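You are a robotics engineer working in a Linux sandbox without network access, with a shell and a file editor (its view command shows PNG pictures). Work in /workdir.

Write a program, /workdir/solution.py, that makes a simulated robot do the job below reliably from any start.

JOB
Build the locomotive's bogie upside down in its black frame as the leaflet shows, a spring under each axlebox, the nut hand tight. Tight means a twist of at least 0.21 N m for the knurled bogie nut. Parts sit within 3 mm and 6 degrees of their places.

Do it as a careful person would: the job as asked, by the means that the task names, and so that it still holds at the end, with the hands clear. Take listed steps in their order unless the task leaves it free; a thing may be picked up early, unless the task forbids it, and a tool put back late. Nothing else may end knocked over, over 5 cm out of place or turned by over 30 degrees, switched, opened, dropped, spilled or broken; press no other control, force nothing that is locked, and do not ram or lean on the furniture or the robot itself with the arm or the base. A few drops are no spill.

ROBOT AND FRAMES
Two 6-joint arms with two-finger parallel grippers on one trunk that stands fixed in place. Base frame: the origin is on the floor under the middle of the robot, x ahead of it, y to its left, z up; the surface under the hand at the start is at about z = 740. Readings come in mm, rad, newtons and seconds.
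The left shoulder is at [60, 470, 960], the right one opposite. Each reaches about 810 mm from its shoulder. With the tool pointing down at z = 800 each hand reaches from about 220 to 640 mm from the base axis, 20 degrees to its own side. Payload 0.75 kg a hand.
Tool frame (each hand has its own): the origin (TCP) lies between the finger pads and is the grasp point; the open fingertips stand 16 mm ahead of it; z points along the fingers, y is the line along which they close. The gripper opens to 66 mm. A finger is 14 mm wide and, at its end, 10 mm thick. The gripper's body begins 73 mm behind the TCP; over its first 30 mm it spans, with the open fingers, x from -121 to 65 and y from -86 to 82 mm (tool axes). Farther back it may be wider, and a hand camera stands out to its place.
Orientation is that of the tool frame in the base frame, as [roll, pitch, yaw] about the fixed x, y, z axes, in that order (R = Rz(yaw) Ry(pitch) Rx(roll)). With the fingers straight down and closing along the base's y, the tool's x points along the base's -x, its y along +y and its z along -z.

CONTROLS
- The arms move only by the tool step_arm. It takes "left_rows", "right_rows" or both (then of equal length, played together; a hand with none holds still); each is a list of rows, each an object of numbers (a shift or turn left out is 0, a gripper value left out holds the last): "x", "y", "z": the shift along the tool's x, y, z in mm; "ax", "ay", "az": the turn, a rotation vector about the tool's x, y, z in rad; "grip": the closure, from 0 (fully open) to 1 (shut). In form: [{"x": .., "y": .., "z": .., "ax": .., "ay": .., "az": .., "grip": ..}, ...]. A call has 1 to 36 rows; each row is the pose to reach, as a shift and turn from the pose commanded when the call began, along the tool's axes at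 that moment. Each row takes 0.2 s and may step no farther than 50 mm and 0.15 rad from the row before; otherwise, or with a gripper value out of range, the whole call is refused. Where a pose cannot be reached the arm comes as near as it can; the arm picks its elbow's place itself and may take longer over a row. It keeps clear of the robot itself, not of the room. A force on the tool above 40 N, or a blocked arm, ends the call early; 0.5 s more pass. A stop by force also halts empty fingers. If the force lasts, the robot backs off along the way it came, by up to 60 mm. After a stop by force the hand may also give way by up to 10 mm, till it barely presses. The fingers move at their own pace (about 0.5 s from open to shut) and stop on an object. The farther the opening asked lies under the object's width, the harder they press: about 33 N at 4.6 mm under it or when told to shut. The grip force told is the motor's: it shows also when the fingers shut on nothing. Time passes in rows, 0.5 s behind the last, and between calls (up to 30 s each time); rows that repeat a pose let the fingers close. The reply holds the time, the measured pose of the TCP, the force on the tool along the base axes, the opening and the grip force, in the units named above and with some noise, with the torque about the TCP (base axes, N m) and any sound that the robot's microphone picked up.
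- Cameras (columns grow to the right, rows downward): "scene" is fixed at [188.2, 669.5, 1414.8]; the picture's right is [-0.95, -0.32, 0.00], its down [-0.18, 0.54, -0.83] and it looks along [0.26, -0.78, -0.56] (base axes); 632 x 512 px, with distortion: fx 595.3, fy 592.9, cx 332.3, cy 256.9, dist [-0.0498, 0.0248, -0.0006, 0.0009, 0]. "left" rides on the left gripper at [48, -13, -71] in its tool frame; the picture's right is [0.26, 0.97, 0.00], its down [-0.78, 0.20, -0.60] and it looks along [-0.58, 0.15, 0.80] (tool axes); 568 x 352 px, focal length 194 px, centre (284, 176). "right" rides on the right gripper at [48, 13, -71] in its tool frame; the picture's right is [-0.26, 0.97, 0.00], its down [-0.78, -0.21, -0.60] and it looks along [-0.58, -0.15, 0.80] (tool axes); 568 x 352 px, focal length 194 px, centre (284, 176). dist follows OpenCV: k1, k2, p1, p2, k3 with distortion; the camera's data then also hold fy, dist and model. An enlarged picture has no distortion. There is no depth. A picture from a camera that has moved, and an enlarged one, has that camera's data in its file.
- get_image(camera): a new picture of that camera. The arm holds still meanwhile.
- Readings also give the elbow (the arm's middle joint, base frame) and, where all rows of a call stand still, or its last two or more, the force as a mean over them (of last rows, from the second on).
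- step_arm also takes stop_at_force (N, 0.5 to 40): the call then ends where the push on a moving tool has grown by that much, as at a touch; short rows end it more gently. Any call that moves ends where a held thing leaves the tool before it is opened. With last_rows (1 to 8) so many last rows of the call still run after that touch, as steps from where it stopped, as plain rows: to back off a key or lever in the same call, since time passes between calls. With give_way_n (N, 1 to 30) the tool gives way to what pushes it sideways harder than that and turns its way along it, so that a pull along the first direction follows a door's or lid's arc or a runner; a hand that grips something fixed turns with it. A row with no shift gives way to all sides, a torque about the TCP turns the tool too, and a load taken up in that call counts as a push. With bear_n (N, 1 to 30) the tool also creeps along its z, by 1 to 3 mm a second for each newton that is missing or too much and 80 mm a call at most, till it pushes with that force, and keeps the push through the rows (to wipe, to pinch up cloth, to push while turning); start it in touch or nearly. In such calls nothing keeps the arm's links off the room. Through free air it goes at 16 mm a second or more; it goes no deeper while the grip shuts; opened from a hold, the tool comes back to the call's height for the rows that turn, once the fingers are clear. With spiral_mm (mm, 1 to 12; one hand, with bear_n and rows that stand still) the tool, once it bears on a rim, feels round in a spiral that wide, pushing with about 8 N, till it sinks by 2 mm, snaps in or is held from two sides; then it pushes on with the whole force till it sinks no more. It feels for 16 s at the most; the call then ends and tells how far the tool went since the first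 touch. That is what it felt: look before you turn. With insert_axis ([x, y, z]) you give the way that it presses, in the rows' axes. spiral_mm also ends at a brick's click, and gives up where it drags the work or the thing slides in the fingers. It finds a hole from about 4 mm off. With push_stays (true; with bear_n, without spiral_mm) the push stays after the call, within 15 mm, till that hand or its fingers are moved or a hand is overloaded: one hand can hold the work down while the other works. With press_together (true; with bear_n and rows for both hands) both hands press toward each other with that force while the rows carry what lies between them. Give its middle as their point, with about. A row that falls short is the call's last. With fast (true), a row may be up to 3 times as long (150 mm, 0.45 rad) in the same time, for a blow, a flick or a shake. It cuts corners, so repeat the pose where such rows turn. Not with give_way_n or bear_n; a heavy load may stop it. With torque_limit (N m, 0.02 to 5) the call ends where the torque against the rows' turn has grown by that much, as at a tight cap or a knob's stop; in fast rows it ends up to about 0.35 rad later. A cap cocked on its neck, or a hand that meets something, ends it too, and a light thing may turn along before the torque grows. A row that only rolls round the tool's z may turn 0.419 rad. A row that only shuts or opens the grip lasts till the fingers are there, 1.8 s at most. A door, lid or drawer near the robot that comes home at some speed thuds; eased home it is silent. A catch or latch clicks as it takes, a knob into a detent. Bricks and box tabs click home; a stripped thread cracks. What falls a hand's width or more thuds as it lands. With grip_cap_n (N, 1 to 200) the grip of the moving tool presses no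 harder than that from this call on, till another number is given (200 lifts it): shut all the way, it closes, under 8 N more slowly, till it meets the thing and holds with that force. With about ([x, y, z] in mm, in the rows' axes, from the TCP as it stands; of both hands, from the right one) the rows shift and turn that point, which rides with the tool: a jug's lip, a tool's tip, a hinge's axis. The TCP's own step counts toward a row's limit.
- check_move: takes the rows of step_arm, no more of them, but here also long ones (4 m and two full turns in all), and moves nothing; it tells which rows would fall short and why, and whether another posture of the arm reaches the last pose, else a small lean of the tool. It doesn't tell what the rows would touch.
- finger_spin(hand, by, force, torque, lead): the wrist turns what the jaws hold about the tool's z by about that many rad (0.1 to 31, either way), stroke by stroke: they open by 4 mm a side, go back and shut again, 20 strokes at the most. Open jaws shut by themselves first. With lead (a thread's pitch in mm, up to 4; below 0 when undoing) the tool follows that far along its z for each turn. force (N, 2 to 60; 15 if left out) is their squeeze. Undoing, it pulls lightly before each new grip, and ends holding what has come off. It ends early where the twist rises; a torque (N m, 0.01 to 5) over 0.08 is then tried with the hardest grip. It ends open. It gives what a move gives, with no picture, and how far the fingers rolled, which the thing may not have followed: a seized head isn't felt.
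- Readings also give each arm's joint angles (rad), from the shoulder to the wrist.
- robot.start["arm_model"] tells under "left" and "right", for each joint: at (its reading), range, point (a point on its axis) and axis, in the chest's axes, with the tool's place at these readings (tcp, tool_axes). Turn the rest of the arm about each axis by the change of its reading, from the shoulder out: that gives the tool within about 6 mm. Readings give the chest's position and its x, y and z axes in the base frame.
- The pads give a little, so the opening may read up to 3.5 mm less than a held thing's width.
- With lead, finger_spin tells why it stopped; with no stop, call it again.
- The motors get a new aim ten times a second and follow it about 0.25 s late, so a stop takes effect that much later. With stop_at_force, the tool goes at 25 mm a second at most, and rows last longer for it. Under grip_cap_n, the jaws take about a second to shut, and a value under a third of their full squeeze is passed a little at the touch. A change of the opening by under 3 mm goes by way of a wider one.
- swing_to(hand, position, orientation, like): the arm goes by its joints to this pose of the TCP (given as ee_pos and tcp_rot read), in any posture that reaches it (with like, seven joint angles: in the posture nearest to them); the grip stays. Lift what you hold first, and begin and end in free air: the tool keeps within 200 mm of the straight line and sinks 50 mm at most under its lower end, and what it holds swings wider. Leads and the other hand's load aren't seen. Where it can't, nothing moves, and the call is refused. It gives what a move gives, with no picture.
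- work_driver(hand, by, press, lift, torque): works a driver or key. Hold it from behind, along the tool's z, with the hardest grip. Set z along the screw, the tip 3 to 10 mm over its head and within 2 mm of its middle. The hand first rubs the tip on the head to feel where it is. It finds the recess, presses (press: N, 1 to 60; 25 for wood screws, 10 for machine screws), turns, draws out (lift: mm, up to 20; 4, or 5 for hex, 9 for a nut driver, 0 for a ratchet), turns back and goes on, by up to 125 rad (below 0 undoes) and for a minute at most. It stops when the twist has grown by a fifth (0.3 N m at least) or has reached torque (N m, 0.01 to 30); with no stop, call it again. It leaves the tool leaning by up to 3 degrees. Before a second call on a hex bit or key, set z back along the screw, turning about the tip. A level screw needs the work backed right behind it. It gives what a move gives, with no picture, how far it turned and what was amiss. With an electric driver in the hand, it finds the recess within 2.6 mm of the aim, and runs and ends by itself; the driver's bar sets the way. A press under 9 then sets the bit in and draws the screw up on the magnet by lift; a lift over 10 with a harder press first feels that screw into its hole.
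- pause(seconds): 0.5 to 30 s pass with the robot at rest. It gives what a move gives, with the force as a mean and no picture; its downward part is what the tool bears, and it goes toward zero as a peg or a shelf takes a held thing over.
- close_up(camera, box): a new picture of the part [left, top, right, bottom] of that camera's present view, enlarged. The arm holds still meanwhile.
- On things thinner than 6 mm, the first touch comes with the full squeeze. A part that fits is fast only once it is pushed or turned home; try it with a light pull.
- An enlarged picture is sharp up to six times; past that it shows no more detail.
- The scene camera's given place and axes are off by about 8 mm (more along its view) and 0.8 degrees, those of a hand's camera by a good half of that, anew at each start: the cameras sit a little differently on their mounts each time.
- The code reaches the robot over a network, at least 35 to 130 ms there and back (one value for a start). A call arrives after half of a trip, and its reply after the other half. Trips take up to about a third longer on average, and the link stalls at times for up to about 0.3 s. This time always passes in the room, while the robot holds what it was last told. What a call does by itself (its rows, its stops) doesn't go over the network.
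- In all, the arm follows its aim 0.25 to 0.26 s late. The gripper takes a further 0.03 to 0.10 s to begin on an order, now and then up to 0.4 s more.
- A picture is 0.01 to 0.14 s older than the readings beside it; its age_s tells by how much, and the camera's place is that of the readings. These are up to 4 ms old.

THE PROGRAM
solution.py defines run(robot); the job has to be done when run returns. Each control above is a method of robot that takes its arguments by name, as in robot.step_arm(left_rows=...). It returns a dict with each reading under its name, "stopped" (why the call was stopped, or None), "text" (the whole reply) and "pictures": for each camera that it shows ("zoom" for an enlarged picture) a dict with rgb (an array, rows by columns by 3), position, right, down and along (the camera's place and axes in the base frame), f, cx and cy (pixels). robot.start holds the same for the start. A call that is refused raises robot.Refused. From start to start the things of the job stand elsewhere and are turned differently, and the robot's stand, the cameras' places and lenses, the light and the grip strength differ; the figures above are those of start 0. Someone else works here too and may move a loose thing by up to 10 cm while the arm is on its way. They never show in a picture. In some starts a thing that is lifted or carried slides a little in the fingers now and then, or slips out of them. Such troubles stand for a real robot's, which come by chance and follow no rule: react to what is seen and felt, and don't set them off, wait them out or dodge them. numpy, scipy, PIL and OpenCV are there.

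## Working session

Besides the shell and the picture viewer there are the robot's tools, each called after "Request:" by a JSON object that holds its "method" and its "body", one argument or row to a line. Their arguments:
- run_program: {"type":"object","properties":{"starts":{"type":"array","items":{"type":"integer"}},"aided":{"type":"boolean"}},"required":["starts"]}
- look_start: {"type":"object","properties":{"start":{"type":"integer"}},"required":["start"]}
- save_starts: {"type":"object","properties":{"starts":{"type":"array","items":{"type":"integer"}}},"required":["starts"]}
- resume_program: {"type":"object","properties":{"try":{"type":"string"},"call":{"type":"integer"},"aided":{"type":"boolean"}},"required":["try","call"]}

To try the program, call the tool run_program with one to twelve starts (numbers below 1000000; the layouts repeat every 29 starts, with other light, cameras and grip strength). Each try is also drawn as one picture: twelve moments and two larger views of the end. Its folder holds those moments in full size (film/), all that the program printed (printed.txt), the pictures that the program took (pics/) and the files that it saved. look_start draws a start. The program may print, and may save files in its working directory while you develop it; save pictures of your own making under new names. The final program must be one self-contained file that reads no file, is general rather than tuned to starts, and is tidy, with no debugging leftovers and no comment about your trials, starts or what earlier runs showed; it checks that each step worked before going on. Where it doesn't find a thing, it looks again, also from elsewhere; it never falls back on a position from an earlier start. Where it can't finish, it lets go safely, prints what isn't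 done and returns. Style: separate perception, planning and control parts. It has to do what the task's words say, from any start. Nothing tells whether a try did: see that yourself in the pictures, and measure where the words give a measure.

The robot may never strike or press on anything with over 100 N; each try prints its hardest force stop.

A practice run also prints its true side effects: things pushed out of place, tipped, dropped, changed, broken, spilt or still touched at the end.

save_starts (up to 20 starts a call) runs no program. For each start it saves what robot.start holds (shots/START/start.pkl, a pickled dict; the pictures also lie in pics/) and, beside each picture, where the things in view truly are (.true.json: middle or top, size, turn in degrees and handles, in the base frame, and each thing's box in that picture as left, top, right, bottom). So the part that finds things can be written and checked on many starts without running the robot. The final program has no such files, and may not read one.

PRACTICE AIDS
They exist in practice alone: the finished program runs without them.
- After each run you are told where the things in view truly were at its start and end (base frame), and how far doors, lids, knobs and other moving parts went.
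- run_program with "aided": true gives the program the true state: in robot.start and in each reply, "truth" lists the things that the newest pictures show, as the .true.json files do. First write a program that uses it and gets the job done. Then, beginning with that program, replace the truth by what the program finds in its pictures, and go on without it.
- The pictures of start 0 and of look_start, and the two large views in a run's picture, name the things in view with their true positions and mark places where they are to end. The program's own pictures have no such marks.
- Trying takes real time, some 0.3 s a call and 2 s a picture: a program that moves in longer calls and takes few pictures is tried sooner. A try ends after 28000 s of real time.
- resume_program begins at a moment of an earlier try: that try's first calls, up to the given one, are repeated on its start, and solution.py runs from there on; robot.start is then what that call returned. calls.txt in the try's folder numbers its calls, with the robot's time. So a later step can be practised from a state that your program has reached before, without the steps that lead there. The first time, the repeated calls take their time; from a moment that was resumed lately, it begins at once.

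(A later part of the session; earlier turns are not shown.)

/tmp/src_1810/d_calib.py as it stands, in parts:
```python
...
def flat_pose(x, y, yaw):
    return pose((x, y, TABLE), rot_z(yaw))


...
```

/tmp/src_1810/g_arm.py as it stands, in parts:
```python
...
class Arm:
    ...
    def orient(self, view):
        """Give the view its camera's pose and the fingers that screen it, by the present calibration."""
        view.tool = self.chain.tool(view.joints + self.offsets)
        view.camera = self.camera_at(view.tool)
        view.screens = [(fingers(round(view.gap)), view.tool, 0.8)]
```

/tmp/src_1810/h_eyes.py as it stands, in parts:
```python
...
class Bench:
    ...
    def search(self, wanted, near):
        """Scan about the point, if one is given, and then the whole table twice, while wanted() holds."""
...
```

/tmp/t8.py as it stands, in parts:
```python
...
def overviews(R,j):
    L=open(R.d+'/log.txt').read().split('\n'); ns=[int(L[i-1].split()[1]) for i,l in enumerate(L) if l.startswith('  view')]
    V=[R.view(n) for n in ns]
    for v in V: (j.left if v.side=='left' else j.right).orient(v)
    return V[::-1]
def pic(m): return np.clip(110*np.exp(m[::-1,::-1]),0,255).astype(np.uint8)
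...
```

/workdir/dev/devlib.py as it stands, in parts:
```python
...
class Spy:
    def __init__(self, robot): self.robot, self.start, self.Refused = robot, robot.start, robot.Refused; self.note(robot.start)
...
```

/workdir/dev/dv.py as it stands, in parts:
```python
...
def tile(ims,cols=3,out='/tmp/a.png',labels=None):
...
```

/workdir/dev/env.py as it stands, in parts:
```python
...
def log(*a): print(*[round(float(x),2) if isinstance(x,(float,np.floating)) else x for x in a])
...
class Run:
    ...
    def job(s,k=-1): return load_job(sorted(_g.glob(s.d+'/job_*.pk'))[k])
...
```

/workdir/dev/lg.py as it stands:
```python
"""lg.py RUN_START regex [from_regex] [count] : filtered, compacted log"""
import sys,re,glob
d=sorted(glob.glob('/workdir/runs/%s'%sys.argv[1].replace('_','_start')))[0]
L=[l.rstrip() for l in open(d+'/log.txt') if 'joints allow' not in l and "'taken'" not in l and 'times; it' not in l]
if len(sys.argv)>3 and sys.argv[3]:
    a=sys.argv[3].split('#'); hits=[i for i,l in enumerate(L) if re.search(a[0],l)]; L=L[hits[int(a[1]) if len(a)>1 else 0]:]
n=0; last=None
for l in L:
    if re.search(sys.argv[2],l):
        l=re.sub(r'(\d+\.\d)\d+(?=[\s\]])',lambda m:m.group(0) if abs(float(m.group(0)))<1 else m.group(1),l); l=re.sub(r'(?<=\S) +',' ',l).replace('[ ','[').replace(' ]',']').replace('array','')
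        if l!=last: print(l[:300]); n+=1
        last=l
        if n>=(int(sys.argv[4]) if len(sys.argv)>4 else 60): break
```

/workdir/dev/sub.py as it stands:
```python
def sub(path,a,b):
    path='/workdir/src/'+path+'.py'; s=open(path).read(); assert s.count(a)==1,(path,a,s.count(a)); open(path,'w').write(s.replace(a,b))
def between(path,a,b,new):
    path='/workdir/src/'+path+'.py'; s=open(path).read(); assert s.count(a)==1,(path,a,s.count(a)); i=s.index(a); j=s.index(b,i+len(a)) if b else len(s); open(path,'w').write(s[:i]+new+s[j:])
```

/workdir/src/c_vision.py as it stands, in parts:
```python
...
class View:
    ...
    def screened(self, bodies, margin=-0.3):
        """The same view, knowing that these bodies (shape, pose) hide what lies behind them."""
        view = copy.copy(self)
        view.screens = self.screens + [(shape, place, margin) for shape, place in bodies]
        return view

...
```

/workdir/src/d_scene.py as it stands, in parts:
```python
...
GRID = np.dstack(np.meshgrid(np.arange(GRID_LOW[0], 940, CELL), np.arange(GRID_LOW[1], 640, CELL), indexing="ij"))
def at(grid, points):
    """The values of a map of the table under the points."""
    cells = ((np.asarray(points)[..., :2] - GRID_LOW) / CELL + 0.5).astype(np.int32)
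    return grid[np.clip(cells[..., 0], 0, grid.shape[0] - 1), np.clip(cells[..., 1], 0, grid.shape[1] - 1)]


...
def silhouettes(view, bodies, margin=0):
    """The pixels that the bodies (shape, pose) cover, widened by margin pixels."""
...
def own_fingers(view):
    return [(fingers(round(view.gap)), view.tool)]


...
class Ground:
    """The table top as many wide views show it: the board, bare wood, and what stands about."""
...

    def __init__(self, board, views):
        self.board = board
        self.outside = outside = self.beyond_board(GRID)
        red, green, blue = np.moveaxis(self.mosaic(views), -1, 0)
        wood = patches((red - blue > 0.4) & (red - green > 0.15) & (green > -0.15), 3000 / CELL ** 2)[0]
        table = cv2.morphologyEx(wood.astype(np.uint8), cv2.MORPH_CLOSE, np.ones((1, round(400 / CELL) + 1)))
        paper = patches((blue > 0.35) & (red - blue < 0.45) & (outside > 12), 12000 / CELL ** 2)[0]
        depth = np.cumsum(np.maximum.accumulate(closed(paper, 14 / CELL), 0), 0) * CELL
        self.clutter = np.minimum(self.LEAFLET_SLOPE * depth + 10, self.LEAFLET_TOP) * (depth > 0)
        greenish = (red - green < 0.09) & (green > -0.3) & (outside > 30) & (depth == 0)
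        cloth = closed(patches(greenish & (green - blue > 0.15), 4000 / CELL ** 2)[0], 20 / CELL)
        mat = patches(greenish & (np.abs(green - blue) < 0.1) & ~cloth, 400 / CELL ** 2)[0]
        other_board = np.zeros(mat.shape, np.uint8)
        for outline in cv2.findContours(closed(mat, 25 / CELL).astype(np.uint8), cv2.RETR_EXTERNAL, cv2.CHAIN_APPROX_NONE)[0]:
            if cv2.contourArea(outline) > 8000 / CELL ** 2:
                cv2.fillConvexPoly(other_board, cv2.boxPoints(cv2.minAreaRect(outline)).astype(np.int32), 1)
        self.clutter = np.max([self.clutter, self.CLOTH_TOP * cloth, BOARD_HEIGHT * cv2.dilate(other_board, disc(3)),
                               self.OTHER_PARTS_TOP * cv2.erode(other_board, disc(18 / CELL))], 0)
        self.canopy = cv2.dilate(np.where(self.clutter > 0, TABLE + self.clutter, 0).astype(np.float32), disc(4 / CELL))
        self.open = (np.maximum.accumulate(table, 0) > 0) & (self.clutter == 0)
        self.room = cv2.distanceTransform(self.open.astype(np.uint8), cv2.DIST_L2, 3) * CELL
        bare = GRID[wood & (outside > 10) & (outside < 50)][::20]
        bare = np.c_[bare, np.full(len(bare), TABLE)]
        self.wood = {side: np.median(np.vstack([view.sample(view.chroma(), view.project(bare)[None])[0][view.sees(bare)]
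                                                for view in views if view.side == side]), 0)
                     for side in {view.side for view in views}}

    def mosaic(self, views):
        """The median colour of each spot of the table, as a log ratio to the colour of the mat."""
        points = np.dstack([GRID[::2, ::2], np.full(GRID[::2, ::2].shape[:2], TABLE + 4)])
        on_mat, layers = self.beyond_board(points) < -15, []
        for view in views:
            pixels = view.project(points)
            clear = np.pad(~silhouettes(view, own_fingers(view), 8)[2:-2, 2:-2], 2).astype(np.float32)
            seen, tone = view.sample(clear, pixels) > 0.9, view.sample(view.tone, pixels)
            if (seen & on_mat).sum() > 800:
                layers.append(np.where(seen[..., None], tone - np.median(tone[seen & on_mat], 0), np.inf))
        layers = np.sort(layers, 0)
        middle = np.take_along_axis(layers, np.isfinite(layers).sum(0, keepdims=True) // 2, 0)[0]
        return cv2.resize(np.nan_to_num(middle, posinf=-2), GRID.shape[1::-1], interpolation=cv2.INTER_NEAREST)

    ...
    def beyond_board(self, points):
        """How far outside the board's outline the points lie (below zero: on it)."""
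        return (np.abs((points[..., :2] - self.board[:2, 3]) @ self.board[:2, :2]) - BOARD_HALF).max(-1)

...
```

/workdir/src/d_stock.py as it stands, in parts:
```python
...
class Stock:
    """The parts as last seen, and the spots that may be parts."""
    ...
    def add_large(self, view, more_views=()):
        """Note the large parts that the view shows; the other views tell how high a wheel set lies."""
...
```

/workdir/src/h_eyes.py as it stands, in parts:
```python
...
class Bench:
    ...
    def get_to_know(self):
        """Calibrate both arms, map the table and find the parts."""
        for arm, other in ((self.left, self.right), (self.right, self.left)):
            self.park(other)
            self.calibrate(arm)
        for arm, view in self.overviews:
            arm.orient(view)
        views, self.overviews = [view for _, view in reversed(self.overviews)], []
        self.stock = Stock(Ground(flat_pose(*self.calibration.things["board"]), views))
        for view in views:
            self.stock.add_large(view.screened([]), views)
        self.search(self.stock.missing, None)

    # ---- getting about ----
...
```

```bash
cd /workdir; cat src/c_vision.py; cat /tmp/t8.py; cat dev/env.py
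```

```text
# ======================================================================================
# Perception: pictures, and fitting a shape's edges to them
# ======================================================================================

class View:
    """One picture, with the pose of its camera (x right, y down, z ahead)."""

    def __init__(self, picture, camera):
        self.f, self.centre = picture["f"], vec(picture["cx"], picture["cy"]) - 0.5
        self.camera, self.screens = camera, []
        self.show(picture["rgb"])

    def show(self, rgb):
        self.rgb, self.size, self.maps = rgb, vec(rgb.shape[1], rgb.shape[0]), None
        self.tone = cv2.GaussianBlur(np.log(rgb.astype(np.float32) + 25), (0, 0), 0.9)

    def showing(self, image, blur):
        """The same view with the edges of another, single-channel image."""
        view = copy.copy(self)
        view.tone, view.maps = cv2.GaussianBlur(np.dstack([image] * 3).astype(np.float32), (0, 0), blur), None
        return view

    def cut(self, point, half, grain):
        """The part of the view within half (mm) of the point, at no less than grain (mm) a pixel."""
        scale = self.scale_at(point)
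        low = np.clip(self.project(point) - half * scale, 0, self.size - 24).astype(int)
        high = np.clip(self.project(point) + half * scale, low + 24, self.size).astype(int)
        factor = min(1.0, 1 / (grain * scale))
        view = copy.copy(self)
        view.show(cv2.resize(self.rgb[low[1]:high[1], low[0]:high[0]], None, fx=factor, fy=factor, interpolation=cv2.INTER_AREA))
        view.f, view.centre = self.f * factor, (self.centre - low + 0.5) * factor - 0.5
        return view

    def screened(self, bodies, margin=-0.3):
        """The same view, knowing that these bodies (shape, pose) hide what lies behind them."""
        view = copy.copy(self)
        view.screens = self.screens + [(shape, place, margin) for shape, place in bodies]
        return view

    def scale_at(self, point):
        return self.f / max(self.local(point)[2], 20.0)

    def chroma(self):
        """Each pixel's log ratios of red to green and of green to blue."""
        return -np.diff(np.log(cv2.GaussianBlur(self.rgb.astype(np.float32), (0, 0), 1.1) + 4), axis=2)

    @property
    def eye(self):
        return self.camera[:3, 3]

    def local(self, points):
        return (np.asarray(points, float) - self.eye) @ self.camera[:3, :3]

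    def project(self, points):
        local = self.local(points)
        return self.centre + self.f * local[..., :2] / np.maximum(local[..., 2:], 1.0)

    def rays(self, pixels):
        flat = (np.asarray(pixels, float) - self.centre) / self.f
        return unit(np.concatenate([flat, np.ones(flat.shape[:-1] + (1,))], -1)) @ self.camera[:3, :3].T

    def on_level(self, pixels, height):
        rays = self.rays(pixels)
        return self.eye + rays * ((height - self.eye[2]) / np.minimum(rays[..., 2:], -1e-3))

    def sees(self, points, border=3):
        """Which points lie in the picture and behind none of its screens (shape, pose, margin)."""
        pixels = self.project(points)
        seen = (self.local(points)[:, 2] > 5) & ((pixels > border) & (pixels < self.size - 1 - border)).all(1)
        for shape, place, margin in self.screens:
            if seen.any():
                back = inverse(place)
                seen[seen] = ~shape.hides(apply(back, points[seen]), apply(back, self.eye), margin)
        return seen

    def sample(self, image, pixels):
        grid = np.asarray(pixels, np.float32)
        return cv2.remap(image, grid[..., 0], grid[..., 1], cv2.INTER_LINEAR, borderMode=cv2.BORDER_REPLICATE)

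    def edges_of(self, shape, place):
        """The shape's visible edge points: in space, in the picture, and their normals there."""
        points, tangents = shape.outline(apply(inverse(place), self.eye))
        points, tangents = apply(place, points), tangents @ place[:3, :3].T
        seen = self.sees(points)
        points, tangents = points[seen], tangents[seen]
        pixels = self.project(points)
        along = self.project(points + 0.1 * tangents) - pixels
        scale = 0.1 * self.f / self.local(points)[:, 2]
        keep = np.linalg.norm(along, axis=1) > 0.3 * scale
        along = unit(along[keep])
        return points[keep], pixels[keep], np.c_[-along[:, 1], along[:, 0]]

    def contrast(self, pixels, normals, reach):
        """How strongly the picture changes across each edge point, at each offset within reach."""
        offsets = np.arange(-reach - 2, reach + 3)
        line = pixels[:, None] + offsets[None, :, None] * normals[:, None]
        along = 1.5 * np.c_[normals[:, 1], -normals[:, 0]][:, None]
        ahead, behind = self.sample(self.tone, line + along), self.sample(self.tone, line - along)
        profile = (ahead + behind + self.sample(self.tone, line)) / 3
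        across = np.linalg.norm(profile[:, 2:] - profile[:, :-2], axis=2) / 2
        lengthwise = np.linalg.norm(ahead - behind, axis=2)[:, 1:-1] / 3
        return np.maximum(across - lengthwise, 0)

    def nearest_edges(self, pixels, normals, reach):
        """For each point, the offset of the likeliest edge along its normal and its weight."""
        strength = self.contrast(pixels, normals, reach)
        before, here, after = strength[:, :-2], strength[:, 1:-1], strength[:, 2:]
        offsets = np.arange(-reach, reach + 1)
        weight = here ** 2 / (here ** 2 + EDGE_CONTRAST ** 2)
        merit = np.sqrt(here) * weight * (here >= before) * (here > after) * np.exp(-1.5 * (offsets / reach) ** 2)
        rows, best = np.arange(len(pixels)), merit.argmax(1)
        b, h, a = before[rows, best], here[rows, best], after[rows, best]
        fine = np.clip(0.5 * (a - b) / np.maximum(2 * h - a - b, 1e-6), -0.5, 0.5)
        return offsets[best] + fine, weight[rows, best] * (merit[rows, best] > 0)

    def pixel_rates(self, points, normals):
        """How each point's pixel moves along its normal as the point moves in space."""
        local = self.local(points)
        rates = np.c_[normals, -(normals * local[:, :2]).sum(1) / local[:, 2]] * (self.f / local[:, 2:])
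        return rates @ self.camera[:3, :3].T


EDGE_CONTRAST = 0.03


def spread(shift, angle):
    """The information matrix of a pose known to these deviations (each a number or three)."""
    return np.diag(1 / np.r_[np.ones(3) * shift, np.ones(3) * angle] ** 2)


class Fit:
    """A fitted pose, the share of the shape's edges that the pictures bear out, and their number."""

    def __init__(self, place, score, count, information=None):
        self.pose, self.score, self.count, self.information = place, score, count, information
        self.flat = False


def fit_edges(shape, place, views, prior, reaches=(8, 5, 3, 3, 2), expected=None):
    """Move the shape till its edges lie on those of the views; prior ties it to the expected pose."""
    expected = place if expected is None else expected
    score, count, information = 0.0, 0, np.zeros((6, 6))
    for reach in reaches:
        rates, offsets, weights = [np.zeros((0, 6))], [np.zeros(0)], [np.zeros(0)]
        for view in views:
            points, pixels, normals = view.edges_of(shape, place)
            if len(points):
                offset, weight = view.nearest_edges(pixels, normals, reach)
                rate = view.pixel_rates(points, normals)
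                rates.append(np.c_[rate, np.cross(points - place[:3, 3], rate)])
                offsets.append(offset)
                weights.append(weight)
        rates, offsets, weights = np.vstack(rates), np.concatenate(offsets), np.concatenate(weights)
        if len(offsets) < 8:
            return Fit(place, 0.0, 0, information)
        pull, step = prior @ difference(expected, place), np.zeros(6)
        for width in (0.6 * reach, 0.45 * reach, 0.35 * reach):
            robust = weights / (1 + ((offsets - rates @ step) / width) ** 2) ** 2
            weighted = rates * (robust / (1.5 * max(width, 1.0)) ** 2)[:, None]
            information = weighted.T @ rates
            step = np.linalg.solve(information + prior, weighted.T @ offsets + pull)
        place = nudged(place, step)
        score = float(np.mean(weights * np.exp(-0.5 * ((offsets - rates @ step) / 1.2) ** 2)))
        count = len(offsets)
    return Fit(place, score, count, information)


def slide_search(shape, place, view, reach, most=300):
    """The shape slid across the view, by up to reach pixels, to where most edges bear it out."""
    points, pixels, normals = view.edges_of(shape, place)
    if len(points) < 8:
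        return Fit(place, 0.0, 0)
    pick = np.linspace(0, len(points) - 1, min(most, len(points))).astype(int)
    maps = edge_maps(view)
    bins = np.round(np.arctan2(normals[pick, 1], normals[pick, 0]) / math.pi * len(maps)).astype(int) % len(maps)
    reach = min(int(reach), EDGE_MAP_RIM)
    total = np.zeros((2 * reach + 1, 2 * reach + 1), np.float32)
    for (u, v), index in zip(np.round(pixels[pick]).astype(int) + EDGE_MAP_RIM, bins):
        total += maps[index][v - reach:v + reach + 1, u - reach:u + reach + 1]
    v, u = np.unravel_index(total.argmax(), total.shape)
    middle = points.mean(0)
    ray = view.rays(view.project(middle) + vec(u - reach, v - reach))
    shift = view.eye + ray * norm(middle - view.eye) - middle
    return Fit(shifted(place, shift), float(total[v, u]) / len(pick), len(points))


def edge_support(shape, place, view, changes):
    """How well the view's edges bear out the shape after each of these small changes (poses in its own axes)."""
    points, _, normals = view.edges_of(shape, place)
    if len(points) < 8:
        return np.zeros(len(changes))
    pick = np.linspace(0, len(points) - 1, min(160, len(points))).astype(int)
    maps, moved = np.array(edge_maps(view)), place @ changes
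    bins = np.round(np.arctan2(normals[pick, 1], normals[pick, 0]) / math.pi * len(maps)).astype(int) % len(maps)
    pixels = view.project(apply(inverse(place), points[pick]) @ moved[:, :3, :3].transpose(0, 2, 1) + moved[:, None, :3, 3])
    u, v = np.moveaxis(np.clip(pixels, -9, view.size + 9).round().astype(int) + EDGE_MAP_RIM, -1, 0)
    return maps[bins, v, u].mean(1)


EDGE_MAP_RIM = 160


def edge_maps(view, count=12):
    """For each edge direction, how near each pixel is to a clear edge of that direction."""
    if view.maps is None:
        gx, gy = cv2.Sobel(view.tone, -1, 1, 0) / 8, cv2.Sobel(view.tone, -1, 0, 1) / 8
        xx, xy, yy = (cv2.GaussianBlur((a * b).sum(2), (0, 0), 0.8) for a, b in ((gx, gx), (gx, gy), (gy, gy)))
        power = np.sqrt((xx - yy) ** 2 + 4 * xy ** 2)
        weight = power / (power + (1.5 * EDGE_CONTRAST) ** 2)
        direction = 0.5 * np.arctan2(2 * xy, xx - yy)
        view.maps = []
        for index in range(count):
            agree = weight * np.exp(-(np.sin(direction - index * math.pi / count) / 0.3) ** 2)
            agree = cv2.GaussianBlur(cv2.dilate(agree.astype(np.float32), np.ones((3, 3))), (0, 0), 1.0)
            view.maps.append(np.pad(agree, EDGE_MAP_RIM))
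    return view.maps

exec(open('/workdir/dev/t_plan.py').read().split("if __name__")[0])
import re
def overviews(R,j):
    L=open(R.d+'/log.txt').read().split('\n'); ns=[int(L[i-1].split()[1]) for i,l in enumerate(L) if l.startswith('  view')]
    V=[R.view(n) for n in ns]
    for v in V: (j.left if v.side=='left' else j.right).orient(v)
    return V[::-1]
def pic(m): return np.clip(110*np.exp(m[::-1,::-1]),0,255).astype(np.uint8)
if __name__=='__main__':
    R=Run('051_7'); j=R.job(0); S=j.stock; V=overviews(R,j); print(len(V))
    m=S.ground.mosaic(V); im=pic(m); c=(S.ground.clutter[::-1,::-1]>0).astype(np.uint8)
    cv2.drawContours(im,cv2.findContours(c,cv2.RETR_LIST,cv2.CHAIN_APPROX_NONE)[0],-1,(255,0,255)); print(im.shape); tile([cv2.resize(im,None,fx=1.4,fy=1.4)],1)
import glob as _g
for _f in sorted(_g.glob('/workdir/src/*.py')): exec(compile(open(_f).read(),_f,'exec'))
for _f in ('devlib','dv','plot','truth'): exec(open('/workdir/dev/%s.py'%_f).read().split("if __name__")[0])
def log(*a): print(*[round(float(x),2) if isinstance(x,(float,np.floating)) else x for x in a])
def load(run):
    d=pickle.load(open(sorted(glob.glob(f'/workdir/runs/{run}*'))[0]+'/views.pkl','rb')); V=[]
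    for e in d['views']:
        v=View(e['picture'],e['camera']); v.__dict__.update({k:e[k] for k in e if k not in('camera',)}); V.append(v)
    return V,d
def bright(rgb,g=0.7): return np.clip(255*(rgb/255.)**g,0,255).astype(np.uint8)
class FakeRobot:
    def __init__(s,n): s.start=pickle.load(open(f'/workdir/shots/{n}/start.pkl','rb'))
def arms_of(n):
    r=FakeRobot(n); return {s:Arm(r,s) for s in ('left','right')}
def greyed(v):
    g=np.stack(np.meshgrid(np.arange(0,568,4),np.arange(0,352,4)),-1).reshape(-1,2)
    seen=v.sees(v.eye+300*v.rays(g),-5); im=bright(v.rgb).copy()
    for u,w in g[~seen]: im[w,u]=(255,0,0)
    return im
def calibrated8():
    V,d=load('008'); A=arms_of(0); vals,th=pickle.load(open('/workdir/dev/cal8.pkl','rb'))
    for a,v in zip(A.values(),vals): a.offsets,a.mount=v[:6].copy(),nudged(a.nominal_mount,v[6:])
    for v in V: A[v.side].orient(v)
    return V,flat_pose(*th['board'])
def ortho(v,P,x0,x1,y0,y1,z,res):
    X,Y=np.meshgrid(np.arange(x0,x1,res),np.arange(y1,y0,-res)); pts=apply(P,np.dstack([X,Y,X*0+z]))
    im=cv2.remap(bright(v.rgb),*v.project(pts).astype(np.float32).transpose(2,0,1),cv2.INTER_CUBIC)
    for x in np.arange(math.ceil(x0/20)*20,x1,20): u=int((x-x0)/res); cv2.line(im,(u,0),(u,6),(255,0,0)); cv2.putText(im,'%d'%x,(u-10,28),0,0.35,(255,0,0))
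    for y in np.arange(math.ceil(y0/20)*20,y1,20): u=int((y1-y)/res); cv2.line(im,(0,u),(6,u),(255,0,0)); cv2.putText(im,'%d'%y,(8,u+4),0,0.35,(255,0,0))
    return im
def survey(n):
    """calibrated views of run 017, truth moved into the calibrated frame"""
    V,d=load('017_start%d'%n); A=arms_of(n)
    for a,v in zip(A.values(),d['cal']): a.offsets,a.mount=v[:6].copy(),nudged(a.nominal_mount,v[6:])
    for v in V: A[v.side].orient(v)
    B=flat_pose(*d['things']['board']); T=d['truth']; c=[t for t in T if t['name']=='bogie parts board'][0]['centre']
    M=B@inverse(flat_pose(c[0],c[1],0))
    for t in T+[v.tag for v in V if isinstance(v.tag,dict)]: t['p']=apply(M,t['centre'])
    return V,B,T,A
SURVEYS=(1,3,4,6,7,10,12,13)
KIND={'bogie frame':FRAME,'bogie spring':SPRING,'bronze axlebox':AXLEBOX,'wheel set':WHEEL_SET,'keep plate':KEEP_PLATE,'thick washer':WASHER,'knurled bogie nut':NUT}
def stream(path):
    out=[]
    with open(path,'rb') as f:
        while True:
            try: out.append(pickle.load(f))
            except EOFError: return out
def rundir(run): return sorted(_g.glob('/workdir/runs/%s'%run.replace('_','_start')))[0]
BYNAME={k.name:k for k in LARGE+SMALL}
class Run:
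    def __init__(s,run):
        s.d=rundir(run); s.raw={e['n']:e for f in _g.glob(s.d+'/views*.pks') for e in stream(f)}
        s.fits=stream(s.d+'/fits.pks') if os.path.exists(s.d+'/fits.pks') else []
    def view(s,n):
        e=s.raw[n]; v=View({**e['picture'],'rgb':cv2.imdecode(e['picture']['rgb'],1)},e['camera'])
        v.__dict__.update({k:e[k] for k in('tool','joints','gap','side','n')}); v.screens=[(fingers(round(v.gap)),v.tool,0.8)]; return v
    def job(s,k=-1): return load_job(sorted(_g.glob(s.d+'/job_*.pk'))[k])
    def show(s,ns,cols=4,size=300,half=None,overlay=True):
        ims=[];lab=[]
        for n in ns:
            v=s.view(n); F=[f for f in s.fits if f[0]==n]
            if half and F: v=v.cut(F[0][2][:3,3],half,0.01)
            k=size/v.size[0]
            ims.append(draw(v,[(BYNAME[f[1]].shape,f[2]) for f in F] if overlay else [],k,0.7)); lab.append('%d %s'%(n,' '.join('%.2f'%f[3] for f in F)))
        tile(ims,cols,labels=lab)
```

```bash
cd /workdir; cat src/f_room.py; cat dev/devlib.py
```

```text
# ======================================================================================
# Planning: room for the hand
# ======================================================================================

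FAR, PLATFORM_FRONT, PLATFORM_TOP = 10.0, 174.0, 865.0
HAND_BOXES = [((-120, -28, -150), (-56, 28, -92)), ((-56, -14, -140), (-30, 14, -116)), ((26, -24, -102), (67, 24, -72)),
              ((-29, -84, -115), (29, 84, -74)), ((-40, -40, -215), (32, 40, -115))]


def skin_of(low, high, spacing):
    """Points all over the faces of a box."""
    axes = [np.linspace(a, b, 2 + int((b - a) / spacing)) for a, b in zip(low, high)]
    points = np.stack(np.meshgrid(*axes), -1).reshape(-1, 3)
    return points[(np.isclose(points, low) | np.isclose(points, high)).any(1)]


def hand_skin():
    """Points on the shut hand; for each, the way it goes as the hand opens and the extra room it needs."""
    pad = [skin_of((-7, 0, z), (7, 10, z), 4.9) for z in (16, 12, 8, 3, -3, -9, -16, -24, -34)]
    pad = [ring[(np.abs(ring[:, 0]) > 6) | (np.abs(ring[:, 1] - 5) > 4)] for ring in pad]
    blade = [skin_of((x0, y0, z), (x1, y1, z), 16) for z, x0, x1, y0, y1 in (
        (-8, -10, 13.5, 2.4, 12.6), (-16, -12.7, 15, 3.2, 16.3), (-24, -15.6, 16.7, 4, 19.9), (-32, -18.5, 18.2, 4.9, 23.5),
        (-40, -21.3, 19.8, 5.7, 27), (-50, -25, 28, 6.5, 32), (-62, -27, 24, 6.5, 32))]
    groups = [(np.vstack(points) * (1, side, 1), side, room) for points, room in ((pad, 0), (blade, -2)) for side in (1, -1)]
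    for low, high in HAND_BOXES:
        fine, coarse = skin_of(low, high, 14), skin_of(low, high, 26)
        groups.append((np.vstack([fine[fine[:, 2] > -80], coarse[(coarse[:, 2] <= -80) & (coarse[:, 2] > low[2])]]), 0, 3))
    return tuple(np.concatenate(column) for column in zip(*[
        (points, np.full(len(points), side), np.full(len(points), room)) for points, side, room in groups]))


SKIN, SKIN_SIDE, SKIN_ROOM = hand_skin()
FINGER_SKIN, BODY_SKIN = np.flatnonzero(SKIN_SIDE), np.flatnonzero(SKIN_SIDE == 0)
OUTERMOST = np.r_[np.flatnonzero((SKIN[:, 2] == TIP) & (np.abs(SKIN[:, 0]) > 6) & (np.abs(np.abs(SKIN[:, 1]) - 5) > 4)),
                  BODY_SKIN[ConvexHull(SKIN[BODY_SKIN]).vertices]]


def hand_points(tools, gaps, which=slice(None)):
    """The skin of the hand at each of the poses and openings, as [pose, point, axis]."""
    spread_by = (tools[:, :3, 1] * np.reshape(gaps, (-1, 1)) / 2)[:, None] * SKIN_SIDE[which, None]
    return SKIN[which] @ tools[:, :3, :3].transpose(0, 2, 1) + tools[:, None, :3, 3] + spread_by


def platform_gap(tools):
    """How far the hand stays ahead of the robot's platform or above it."""
    x, z = (tools[..., axis, :3] @ SKIN[OUTERMOST].T + tools[..., axis, 3:] for axis in (0, 2))
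    return np.maximum(x - PLATFORM_FRONT, z - PLATFORM_TOP).min(-1)


@functools.lru_cache(maxsize=None)
def field_of(shape):
    """The distances from the shape, up to FAR, on a grid: its corner, its cell and its values."""
    cell, low = 0.75 if shape.radius < 30 else 1.5, shape.low - FAR
    values = np.full(((shape.high + FAR - low) / cell).astype(int) + 3, FAR, np.float32)
    for hull, planes in zip(shape.hulls, shape.planes):
        block = tuple(slice(int(a / cell), int(b / cell) + 2) for a, b in zip(hull.min(0) - shape.low, hull.max(0) + FAR - low))
        x, y, z = (axis * cell + corner for axis, corner in zip(np.ogrid[block], low))
        height = functools.reduce(np.maximum, (a * x + b * y + c * z + d for a, b, c, d in planes))
        values[block] = np.minimum(values[block], height)
    return low, cell, values


def raised(tools, height):
    tools = np.array(tools)
    tools[..., 2, 3] += height
    return tools


def backed(tools, distance):
    return tools @ pose(-distance * EZ)


class Room:
    """The ground and the bodies (shape, pose) that the hand has to keep clear of."""

    TRAVEL_MARGIN, TRAVEL_SLOPE, TRAVEL_FLOOR = 16.0, 0.7, TABLE + 100

    def __init__(self, ground, bodies):
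        self.ground, self.bodies = ground, [(FIXTURES, ground.board)] + bodies

    def with_body(self, shape, place):
        return Room(self.ground, self.bodies[1:] + [(shape, place)])

    def distances(self, points):
        """Each point's distance from the bodies, the board's sides and the clutter, up to FAR."""
        gaps = np.minimum(points[:, 2] - at(self.ground.canopy, points), FAR)
        low = np.flatnonzero(points[:, 2] < TABLE + BOARD_HEIGHT)
        gaps[low] = np.minimum(gaps[low], self.ground.beyond_board(points[low]))
        low = np.flatnonzero(points[:, 2] < at(self.skyline, points))
        x, y, z = points[low].T
        for shape, place in self.bodies:
            box = apply(place, shape.box_corners)
            (x0, y0, _), (x1, y1, z1) = box.min(0) - FAR, box.max(0) + FAR
            near = low[(x > x0) & (x < x1) & (y > y0) & (y < y1) & (z < z1)]
            if len(near):
                corner, cell, values = field_of(shape)
                cells = (apply(inverse(place), points[near]) - corner) / cell
                gaps[near] = np.minimum(gaps[near], map_coordinates(values, cells.T, order=1, cval=FAR))
        return gaps

    def clearance(self, tools, gaps, which=slice(None)):
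        """How far the hand stays from everything but the ground under it, for each pose and opening."""
        points = hand_points(tools, gaps, which)
        return (self.distances(points.reshape(-1, 3)).reshape(len(tools), -1) - SKIN_ROOM[which]).min(1)

    def height(self, tools, gaps):
        """How high the hand stands over the table or the board."""
        points = hand_points(tools, gaps, OUTERMOST)
        return (points[..., 2] - self.ground.level(points) - SKIN_ROOM[OUTERMOST]).min(1)

    def tops(self):
        """A map of the bodies' heights (zero where there is none)."""
        tops = np.zeros(GRID.shape[:2], np.float32)
        hulls = [apply(place, hull) for shape, place in self.bodies for hull in shape.hulls]
        for hull in sorted(hulls, key=lambda hull: hull[:, 2].max()):
            cells = ((hull[:, 1::-1] - GRID_LOW[::-1]) / CELL).round().astype(np.int32)
            cv2.fillConvexPoly(tops, cv2.convexHull(cells), float(hull[:, 2].max()))
        return tops

    def skyline(self):
        """A map of the height above which no body is near."""
        return cv2.dilate(self.tops, np.ones((round(2 * FAR / CELL) + 1,) * 2)) + FAR

    def ceiling(self):
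        """A map of the least height to travel at."""
        tops = np.maximum(np.maximum(self.tops, self.ground.canopy), TABLE + 28).astype(np.float32)
        return cv2.dilate(tops, disc(self.TRAVEL_MARGIN / CELL)) + self.TRAVEL_MARGIN

    def free(self):
        """A map of the distance to the nearest thing or edge."""
        bare = self.ground.open & (self.tops == 0) & (np.abs(self.ground.outside) > CELL)
        return cv2.distanceTransform(bare.astype(np.uint8), cv2.DIST_L2, 3) * CELL

    def lack(self, tools, gap, load=None, floor=0.0):
        """By how much each pose is too low to travel at; load holds points in the tool's axes."""
        points = hand_points(tools, gap)
        if load is not None:
            points = np.concatenate([points, load @ tools[:, :3, :3].transpose(0, 2, 1) + tools[:, None, :3, 3]], 1)
        return (np.maximum(at(self.ceiling, points), np.reshape(floor, (-1, 1))) - points[..., 2]).max(1)

    def route(self, chain, start, goal, gap, load=None, higher=0.0):
        """Poses from the start up, over all that stands in the way or may have been put there, and down to the goal."""
        way = np.array([start] + chain.sweep(start, goal))
        along = np.cumsum(np.r_[0, np.linalg.norm(np.diff(way[:, :2, 3], axis=0), axis=1)])
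        lifted, floor = way, (self.TRAVEL_FLOOR + higher) * (np.minimum(along, along[-1] - along) > 30)
        for _ in range(2):
            least = lifted[:, 2, 3] + self.lack(lifted, gap, load, floor)
            heights = (least - self.TRAVEL_SLOPE * np.abs(along[:, None] - along)).max(1)
            heights = np.maximum(heights, lifted[:, 2, 3])
            lifted = np.array([chain.within_reach(tool) for tool in raised(way, heights - way[:, 2, 3])])
        return line(start, lifted[0]) + list(lifted[1:]) + line(lifted[-1], goal)

    def hoisting(self, chain, start, gap, load, weight):
        """Stages of poses that bring in a load which is too heavy for the shoulder where it is.

        The elbow lifts it and the wrist tucks it under the forearm; only then does the shoulder
        rise and the elbow bend. These two never work against each other, which would read as a blow.
        """
        first, best = chain.joints(start), None
        most_lift = max(first[2] - CRANK - 0.22, 0)
        for lift in np.unique(np.minimum(np.arange(0, 0.6, 0.08), most_lift)):
            wrists = [backed(chain.tool(q), HAND)[:3, 3] for q in (first, first - lift * np.eye(6)[2])]
            lifted = chain.joints(shifted(start, wrists[1] - wrists[0]))
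            for swivel, bend, roll in itertools.product((0, -0.5, 0.5, -0.9, 0.9), (1.0, 1.5, 1.85, 2.12), (0, -0.7, 0.7)):
                tucked = np.r_[lifted[:3], swivel, max(bend, lifted[4]), np.clip(lifted[5] + roll, -2.8, 2.8)]
                cost = 10 * max(overload(tucked, weight), 0) + leverage(tucked) + 0.3 * np.abs(tucked - lifted).sum()
                if best is None or cost < best[0]:
                    tools = np.array([chain.tool(q) for q in np.linspace(lifted, tucked, 7)])
                    cost += max(self.lack(tools, gap, load).max(), 0) ** 2 / 30
                    if best is None or cost < best[0]:
                        best = cost, lifted, tucked
        _, lifted, tucked = best
        risen = tucked - vec(0, 0.33, 0.04, 0, 0, 0)
        stations = [first, lifted, tucked, risen, risen + vec(0, 0.02, 0.45, 0, -0.3, 0)]
        return [[chain.tool(q) for q in np.linspace(a, b, 13)[1:]] for a, b in zip(stations, stations[1:])]

import pickle, time, os, sys
np.set_printoptions(precision=2, suppress=True, linewidth=250)
TAG, STATE = [""], dict(n=0, calls=0, truth=[], fits=0)
cpu = lambda: round(time.process_time(), 1)
def log(*a):
    a = [round(float(x), 2) if isinstance(x, (float, np.floating)) else x for x in a]
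    with open("log.txt", "a") as f: print(*a, file=f)
def keep_view(view, picture):
    STATE["n"] += 1; view.n = STATE["n"]; STATE["view"] = view
    with open("views%02d.pks" % (STATE["n"] // 60), "ab") as f:
        pickle.dump(dict(n=view.n, picture={**picture, "rgb": cv2.imencode(".png", picture["rgb"])[1]}, camera=view.camera, tool=view.tool, joints=view.joints, gap=view.gap, side=view.side), f)
    log("    view", view.n, "f %.0f" % view.f)
def note_lag(arm, aim, moved, trust, way):
    with open("lags.pks", "ab") as f: pickle.dump((arm.side, STATE["calls"], arm.read.copy(), aim, moved, arm.heading.copy(), arm.load, trust, len(way), arm.reply[arm.side + "_force"]), f)
def note_fit(view, kind, fit):
    with open("fits.pks", "ab") as f: pickle.dump((view.n, kind.name, fit.pose, fit.score, [(getattr(s, "label", None), p) for s, p, _ in view.screens]), f)
for _k in LARGE + SMALL: _k.shape.label = _k.name
NAMES = {'bogie frame': 'frame', 'bogie spring': 'spring', 'bronze axlebox': 'axlebox', 'wheel set': 'wheel set', 'keep plate': 'keep plate', 'thick washer': 'washer', 'knurled bogie nut': 'nut'}
def truth_near(part, job):
    T = STATE["truth"]
    if "board" not in STATE: return ""
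    M = job.stock.ground.board @ inverse(flat_pose(*STATE["board"][:2], 0))
    c = [(apply(M, t["centre"]), t) for t in T if NAMES.get(t["name"]) == part.kind.name]
    if not c: return ""
    p, t = min(c, key=lambda e: norm(e[0] - part.middle))
    out = "true %s tilt %s" % (p, t["tilt"])
    F = [t for t in T if t["name"] == "bogie frame"]
    if F and norm(vec(*t['centre'])[:2] - F[0]['centre'][:2]) < 110: out += " in frame %s" % apply(inverse(flat_pose(*F[0]["centre"][:2], rad(F[0]["yaw"]))), t["centre"])
    return out
def truth_held(part, job, view, fit):
    if "board" not in STATE: return ""
    M = job.stock.ground.board @ inverse(flat_pose(*STATE["board"][:2], 0))
    c = [(apply(M, t["centre"]), t) for t in STATE["truth"] if NAMES.get(t["name"]) == part.kind.name]
    if not c: return ""
    p, t = min(c, key=lambda e: norm(e[0] - part.middle))
    return "true-fit %s tilt %s/%.0f" % ((p - fit.pose[:3, 3]) @ view.tool[:3, :3], t["tilt"], np.degrees(part.kind.rest_of(fit.pose)[2]))
def nut_turn():
    T = {t["name"]: t for t in STATE["truth"]}
    return "turn %.0f frame %.0f" % ((T["knurled bogie nut"]["yaw"] - T["bogie frame"]["yaw"]) % 360, T["bogie frame"]["yaw"]) if "knurled bogie nut" in T and "bogie frame" in T else ""
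def measure_tightness(job, move):
    if "board" not in STATE: return
    arm = move.arm; job.grip_anew(move); q0 = arm.read[5]; out = []
    for k in range(12):
        arm.play_rows([arm.aim @ pose(rotation=rot_z(0.025))] * 3)
        out.append("%.3f/%.2f/%s" % (arm.read[5] - q0, arm.reply[arm.side + "_torque"][2], nut_turn()[5:].replace(" frame ", ",")))
    log("  TIGHT", " ".join(out))
    arm.lose_aim()
class _P(pickle.Pickler):
    def persistent_id(self, o):
        if isinstance(o, Kind): return ("kind", o.name)
        if isinstance(o, Spy): return ("robot", 0)
        if type(o) is type and o.__name__ in ("Job", "Arm", "Chain", "Stock", "Ground", "Part", "Seat", "Move", "Planner", "Calibration") : return ("class", o.__name__)
def load_job(path, robot=None):
    class U(pickle.Unpickler):
        def persistent_load(self, pid):
            return robot if pid[0] == "robot" else globals()[pid[1]] if pid[0] == "class" else [k for k in LARGE + SMALL if k.name == pid[1]][0]
    import gzip
    return U(gzip.open(path, "rb")).load()
def checkpoint(job, tag=""):
    import gzip
    with gzip.open("job_%04d%s.pk" % (STATE["calls"], tag), "wb", compresslevel=1) as f: _P(f).dump(job)
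class Spy:
    def __init__(self, robot): self.robot, self.start, self.Refused = robot, robot.start, robot.Refused; self.note(robot.start)
    def note(self, r):
        if r.get("truth"):
            STATE["truth"] = r["truth"]
            for t in r["truth"]:
                if t["name"] in NAMES or "parts board" in t["name"]: STATE.setdefault("all", {})[t["name"], tuple(np.round(np.array(t["centre"]) / 3))] = t
            for t in r["truth"]:
                if t["name"] == "bogie parts board": STATE["board"] = t["centre"]
        r.pop("truth", None)
    def __getattr__(self, name):
        def call(**k):
            STATE["calls"] += 1
            r = getattr(self.robot, name)(**k); self.note(r)
            odd = {key: r[key] for key in r if not key.startswith(("left_", "right_", "chest")) and key not in ("text", "stopped", "time_s", "pictures", "taken") and "joints allow" not in key and "times; it" not in key and "stops so far" not in key and "stopped in" not in key}
            if odd or r["stopped"]: log("  !!", STATE["calls"], name, r["stopped"] and r["stopped"][:75], odd)
            return r
        return call
RESUME = None  #R
def resumed(robot):
    spy = Spy(robot)
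    if RESUME: job = load_job(RESUME, spy); STATE["calls"] = int(os.path.basename(RESUME)[4:8])
    else: job = Job(spy)
    for a in (job.left, job.right):
        if not hasattr(a, "load"): a.load = 0.0; a.sag -= DROOP * a.chain.rates(a.read)[2]
    job.robot = job.left.robot = job.right.robot = spy
    return job
```

```bash
cd /workdir; python3 /tmp/t8.py; python3 dev/lg.py 051_7 'stock|large|DEAD|END' | cut -c1-600 | head
```

```text
16
(410, 700, 3)
large [(0.35, ([9.82, 2.58, -5.9])), (0.42, ([-0.12, 0.03, 0.29])), (0.55, ([-8.19, -2.97, 4.1]))]
large [(0.63, ([0.03, 2.35, 1.7])), (0.63, ([-0.27, 3.28, 2.7])), (0.57, ([-1.37, 6.58, 5.2]))]
stock [('wheel set', ([503.58, 145.77, 789.0]), 0.58), ('keep plate', ([530.33, -50.46, 764.0]), 0.69), ('wheel set', ([471.66, -219.85, 780.7]), 0.6), ('washer', ([389.35, -45.64, 761.7]), 0.93), ('nut', ([317.58, 73.48, 749.0]), 0.86), ('axlebox', ([343.34, -56.65, 756.8]), 0.75), ('spring', ([360
DEAD END spring
stock [('wheel set', ([503.58, 145.77, 789.0]), 0.58), ('keep plate', ([530.33, -50.46, 764.0]), 0.69), ('wheel set', ([471.66, -219.85, 780.7]), 0.6), ('washer', ([389.35, -45.64, 761.7]), 0.93), ('nut', ([317.58, 73.48, 749.0]), 0.86), ('axlebox', ([343.34, -56.65, 756.8]), 0.75), ('axlebox', ([60
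DEAD END spring
stock [('wheel set', ([503.58, 145.77, 789.0]), 0.58), ('keep plate', ([530.33, -50.46, 764.0]), 0.69), ('wheel set', ([471.66, -219.85, 780.7]), 0.6), ('washer', ([389.35, -45.64, 761.7]), 0.93), ('nut', ([317.58, 73.48, 749.0]), 0.86), ('axlebox', ([343.34, -56.65, 756.8]), 0.75), ('axlebox', ([60
DEAD END spring
END the spring could not be fitted
```

View /tmp/a.png

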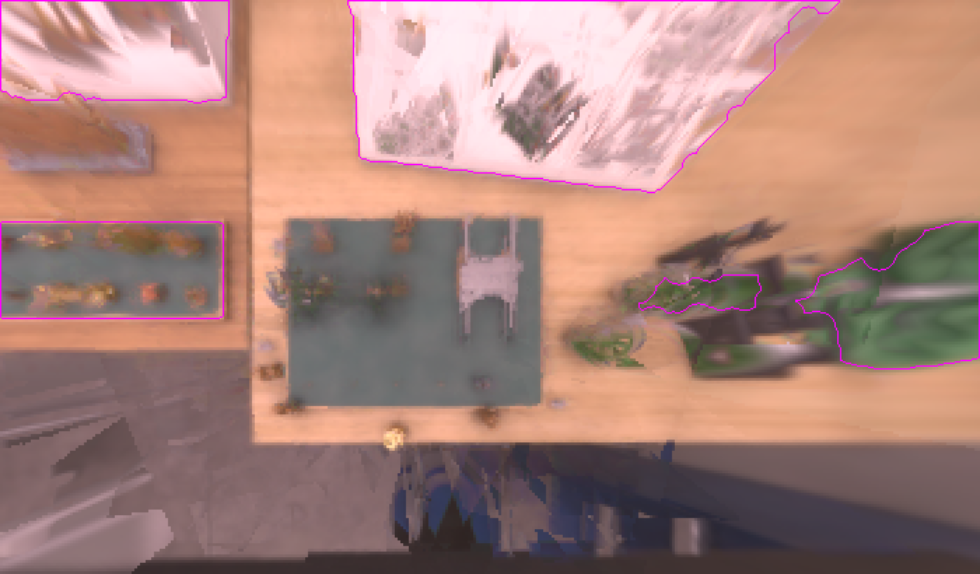

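```bash
cd /workdir; cp -r src /tmp/src_1920; cat > /tmp/e1.py <<'EOF'
exec(open('dev/sub.py').read())
sub('d_scene','''    def __init__(self, board, views):
        self.board = board
        self.outside = outside = self.beyond_board(GRID)
        red, green, blue = np.moveaxis(self.mosaic(views), -1, 0)''','''    def __init__(self, board, views, parts=()):
        self.board = board
        self.outside = outside = self.beyond_board(GRID)
        red, green, blue = np.moveaxis(self.mosaic(views, [part.body for part in parts]), -1, 0)''')
sub('d_scene','''    def mosaic(self, views):
        """The median colour of each spot of the table, as a log ratio to the colour of the mat."""''','''    def mosaic(self, views, bodies):
        """The median colour of each spot of the table, seen past the bodies, as a log ratio to the colour of the mat."""''')
sub('d_scene','''            clear = np.pad(~silhouettes(view, own_fingers(view), 8)[2:-2, 2:-2], 2).astype(np.float32)''',
'''            hidden = silhouettes(view, own_fingers(view), 8) | silhouettes(view, bodies, 3)
            clear = np.pad(~hidden[2:-2, 2:-2], 2).astype(np.float32)''')
sub('h_eyes','''        self.stock = Stock(Ground(flat_pose(*self.calibration.things["board"]), views))
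        for view in views:
            self.stock.add_large(view.screened([]), views)
        self.search(self.stock.missing, None)
''','''        board = flat_pose(*self.calibration.things["board"])
        stock = self.stock = Stock(Ground(board, views))
        for view in views:
            stock.add_large(view.screened([]), views)
        stock.ground = Ground(board, views, stock.parts)
        self.search(stock.missing, None)
        stock.ground = Ground(board, views, stock.parts)
''')
EOF
python3 /tmp/e1.py; cat > /tmp/t9.py <<'EOF'
exec(open('/tmp/t8.py').read().split("if __name__")[0])
import sys,time
ims=[]
for r in sys.argv[1:]:
    R=Run(r); j=R.job(0); S=j.stock; V=overviews(R,j)
    t=time.time(); g=Ground(S.ground.board,V,S.parts); print(r,time.time()-t,(g.open!=S.ground.open).sum(), [p.kind.name for p in S.parts if not at(g.open,p.middle)])
    im=pic(g.mosaic(V,[p.body for p in S.parts]))
    for gg,col in((S.ground,(0,255,255)),(g,(255,0,255))):
        c=(~gg.open[::-1,::-1]).astype(np.uint8)
        cv2.drawContours(im,cv2.findContours(c,cv2.RETR_LIST,cv2.CHAIN_APPROX_NONE)[0],-1,col)
    ims.append(cv2.resize(im,None,fx=.8,fy=.8,interpolation=cv2.INTER_AREA))
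tile(ims,2)
EOF
python3 /tmp/t9.py 051_7 051_2 051_4 051_8 051_11 051_12
```

```text
Traceback (most recent call last):
  File "/tmp/t9.py", line 1, in <module>
    exec(open('/tmp/t8.py').read().split("if __name__")[0])
    ~~~~^^^^^^^^^^^^^^^^^^^^^^^^^^^^^^^^^^^^^^^^^^^^^^^^^^^
  File "<string>", line 1
    exec(open('/workdir/dev/t_plan.py').read().split("
                                                     ^
SyntaxError: unterminated string literal (detected at line 1)
```

View /tmp/a.png

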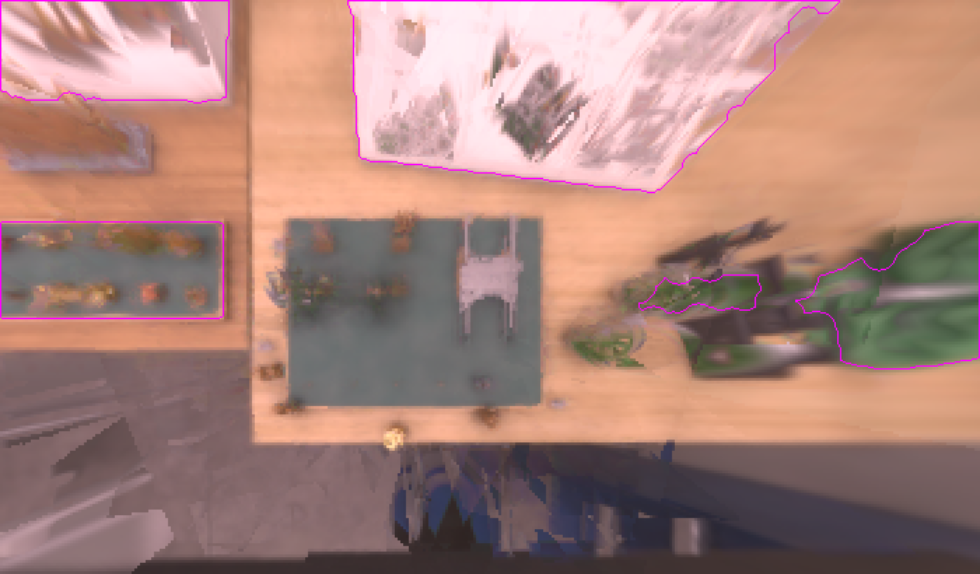

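```bash
cd /workdir; cat > dev/t_ground.py <<'EOF'
exec(open('/workdir/dev/env.py').read())
import sys,time
def overviews(R,j):
    L=open(R.d+'/log.txt').read().split('\n'); ns=[int(L[i-1].split()[1]) for i,l in enumerate(L) if l.startswith('  view')]
    V=[R.view(n) for n in ns]
    for v in V: (j.left if v.side=='left' else j.right).orient(v)
    return V[::-1]
def pic(m): return np.clip(110*np.exp(m[::-1,::-1]),0,255).astype(np.uint8)
ims=[]
for r in sys.argv[1:]:
    R=Run(r); j=R.job(0); S=j.stock; V=overviews(R,j)
    t=time.time(); g=Ground(S.ground.board,V,S.parts); print(r,time.time()-t,(g.open!=S.ground.open).sum(), [p.kind.name for p in S.parts if not at(g.open,p.middle)])
    im=pic(g.mosaic(V,[p.body for p in S.parts]))
    for gg,col in((S.ground,(0,255,255)),(g,(255,0,255))):
        c=(~gg.open[::-1,::-1]).astype(np.uint8)
        cv2.drawContours(im,cv2.findContours(c,cv2.RETR_LIST,cv2.CHAIN_APPROX_NONE)[0],-1,col)
    ims.append(cv2.resize(im,None,fx=.8,fy=.8,interpolation=cv2.INTER_AREA))
tile(ims,2)
EOF
python3 dev/t_ground.py 051_7 051_2 051_4 051_8 051_11 051_12
```

```text
051_7 2.1328155994415283 3594 []
051_2 1.0199651718139648 1510 []
051_4 0.502277135848999 883 []
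051_8 1.6673810482025146 4351 []
051_11 1.2191226482391357 2213 []
051_12 0.4632294178009033 943 []
```

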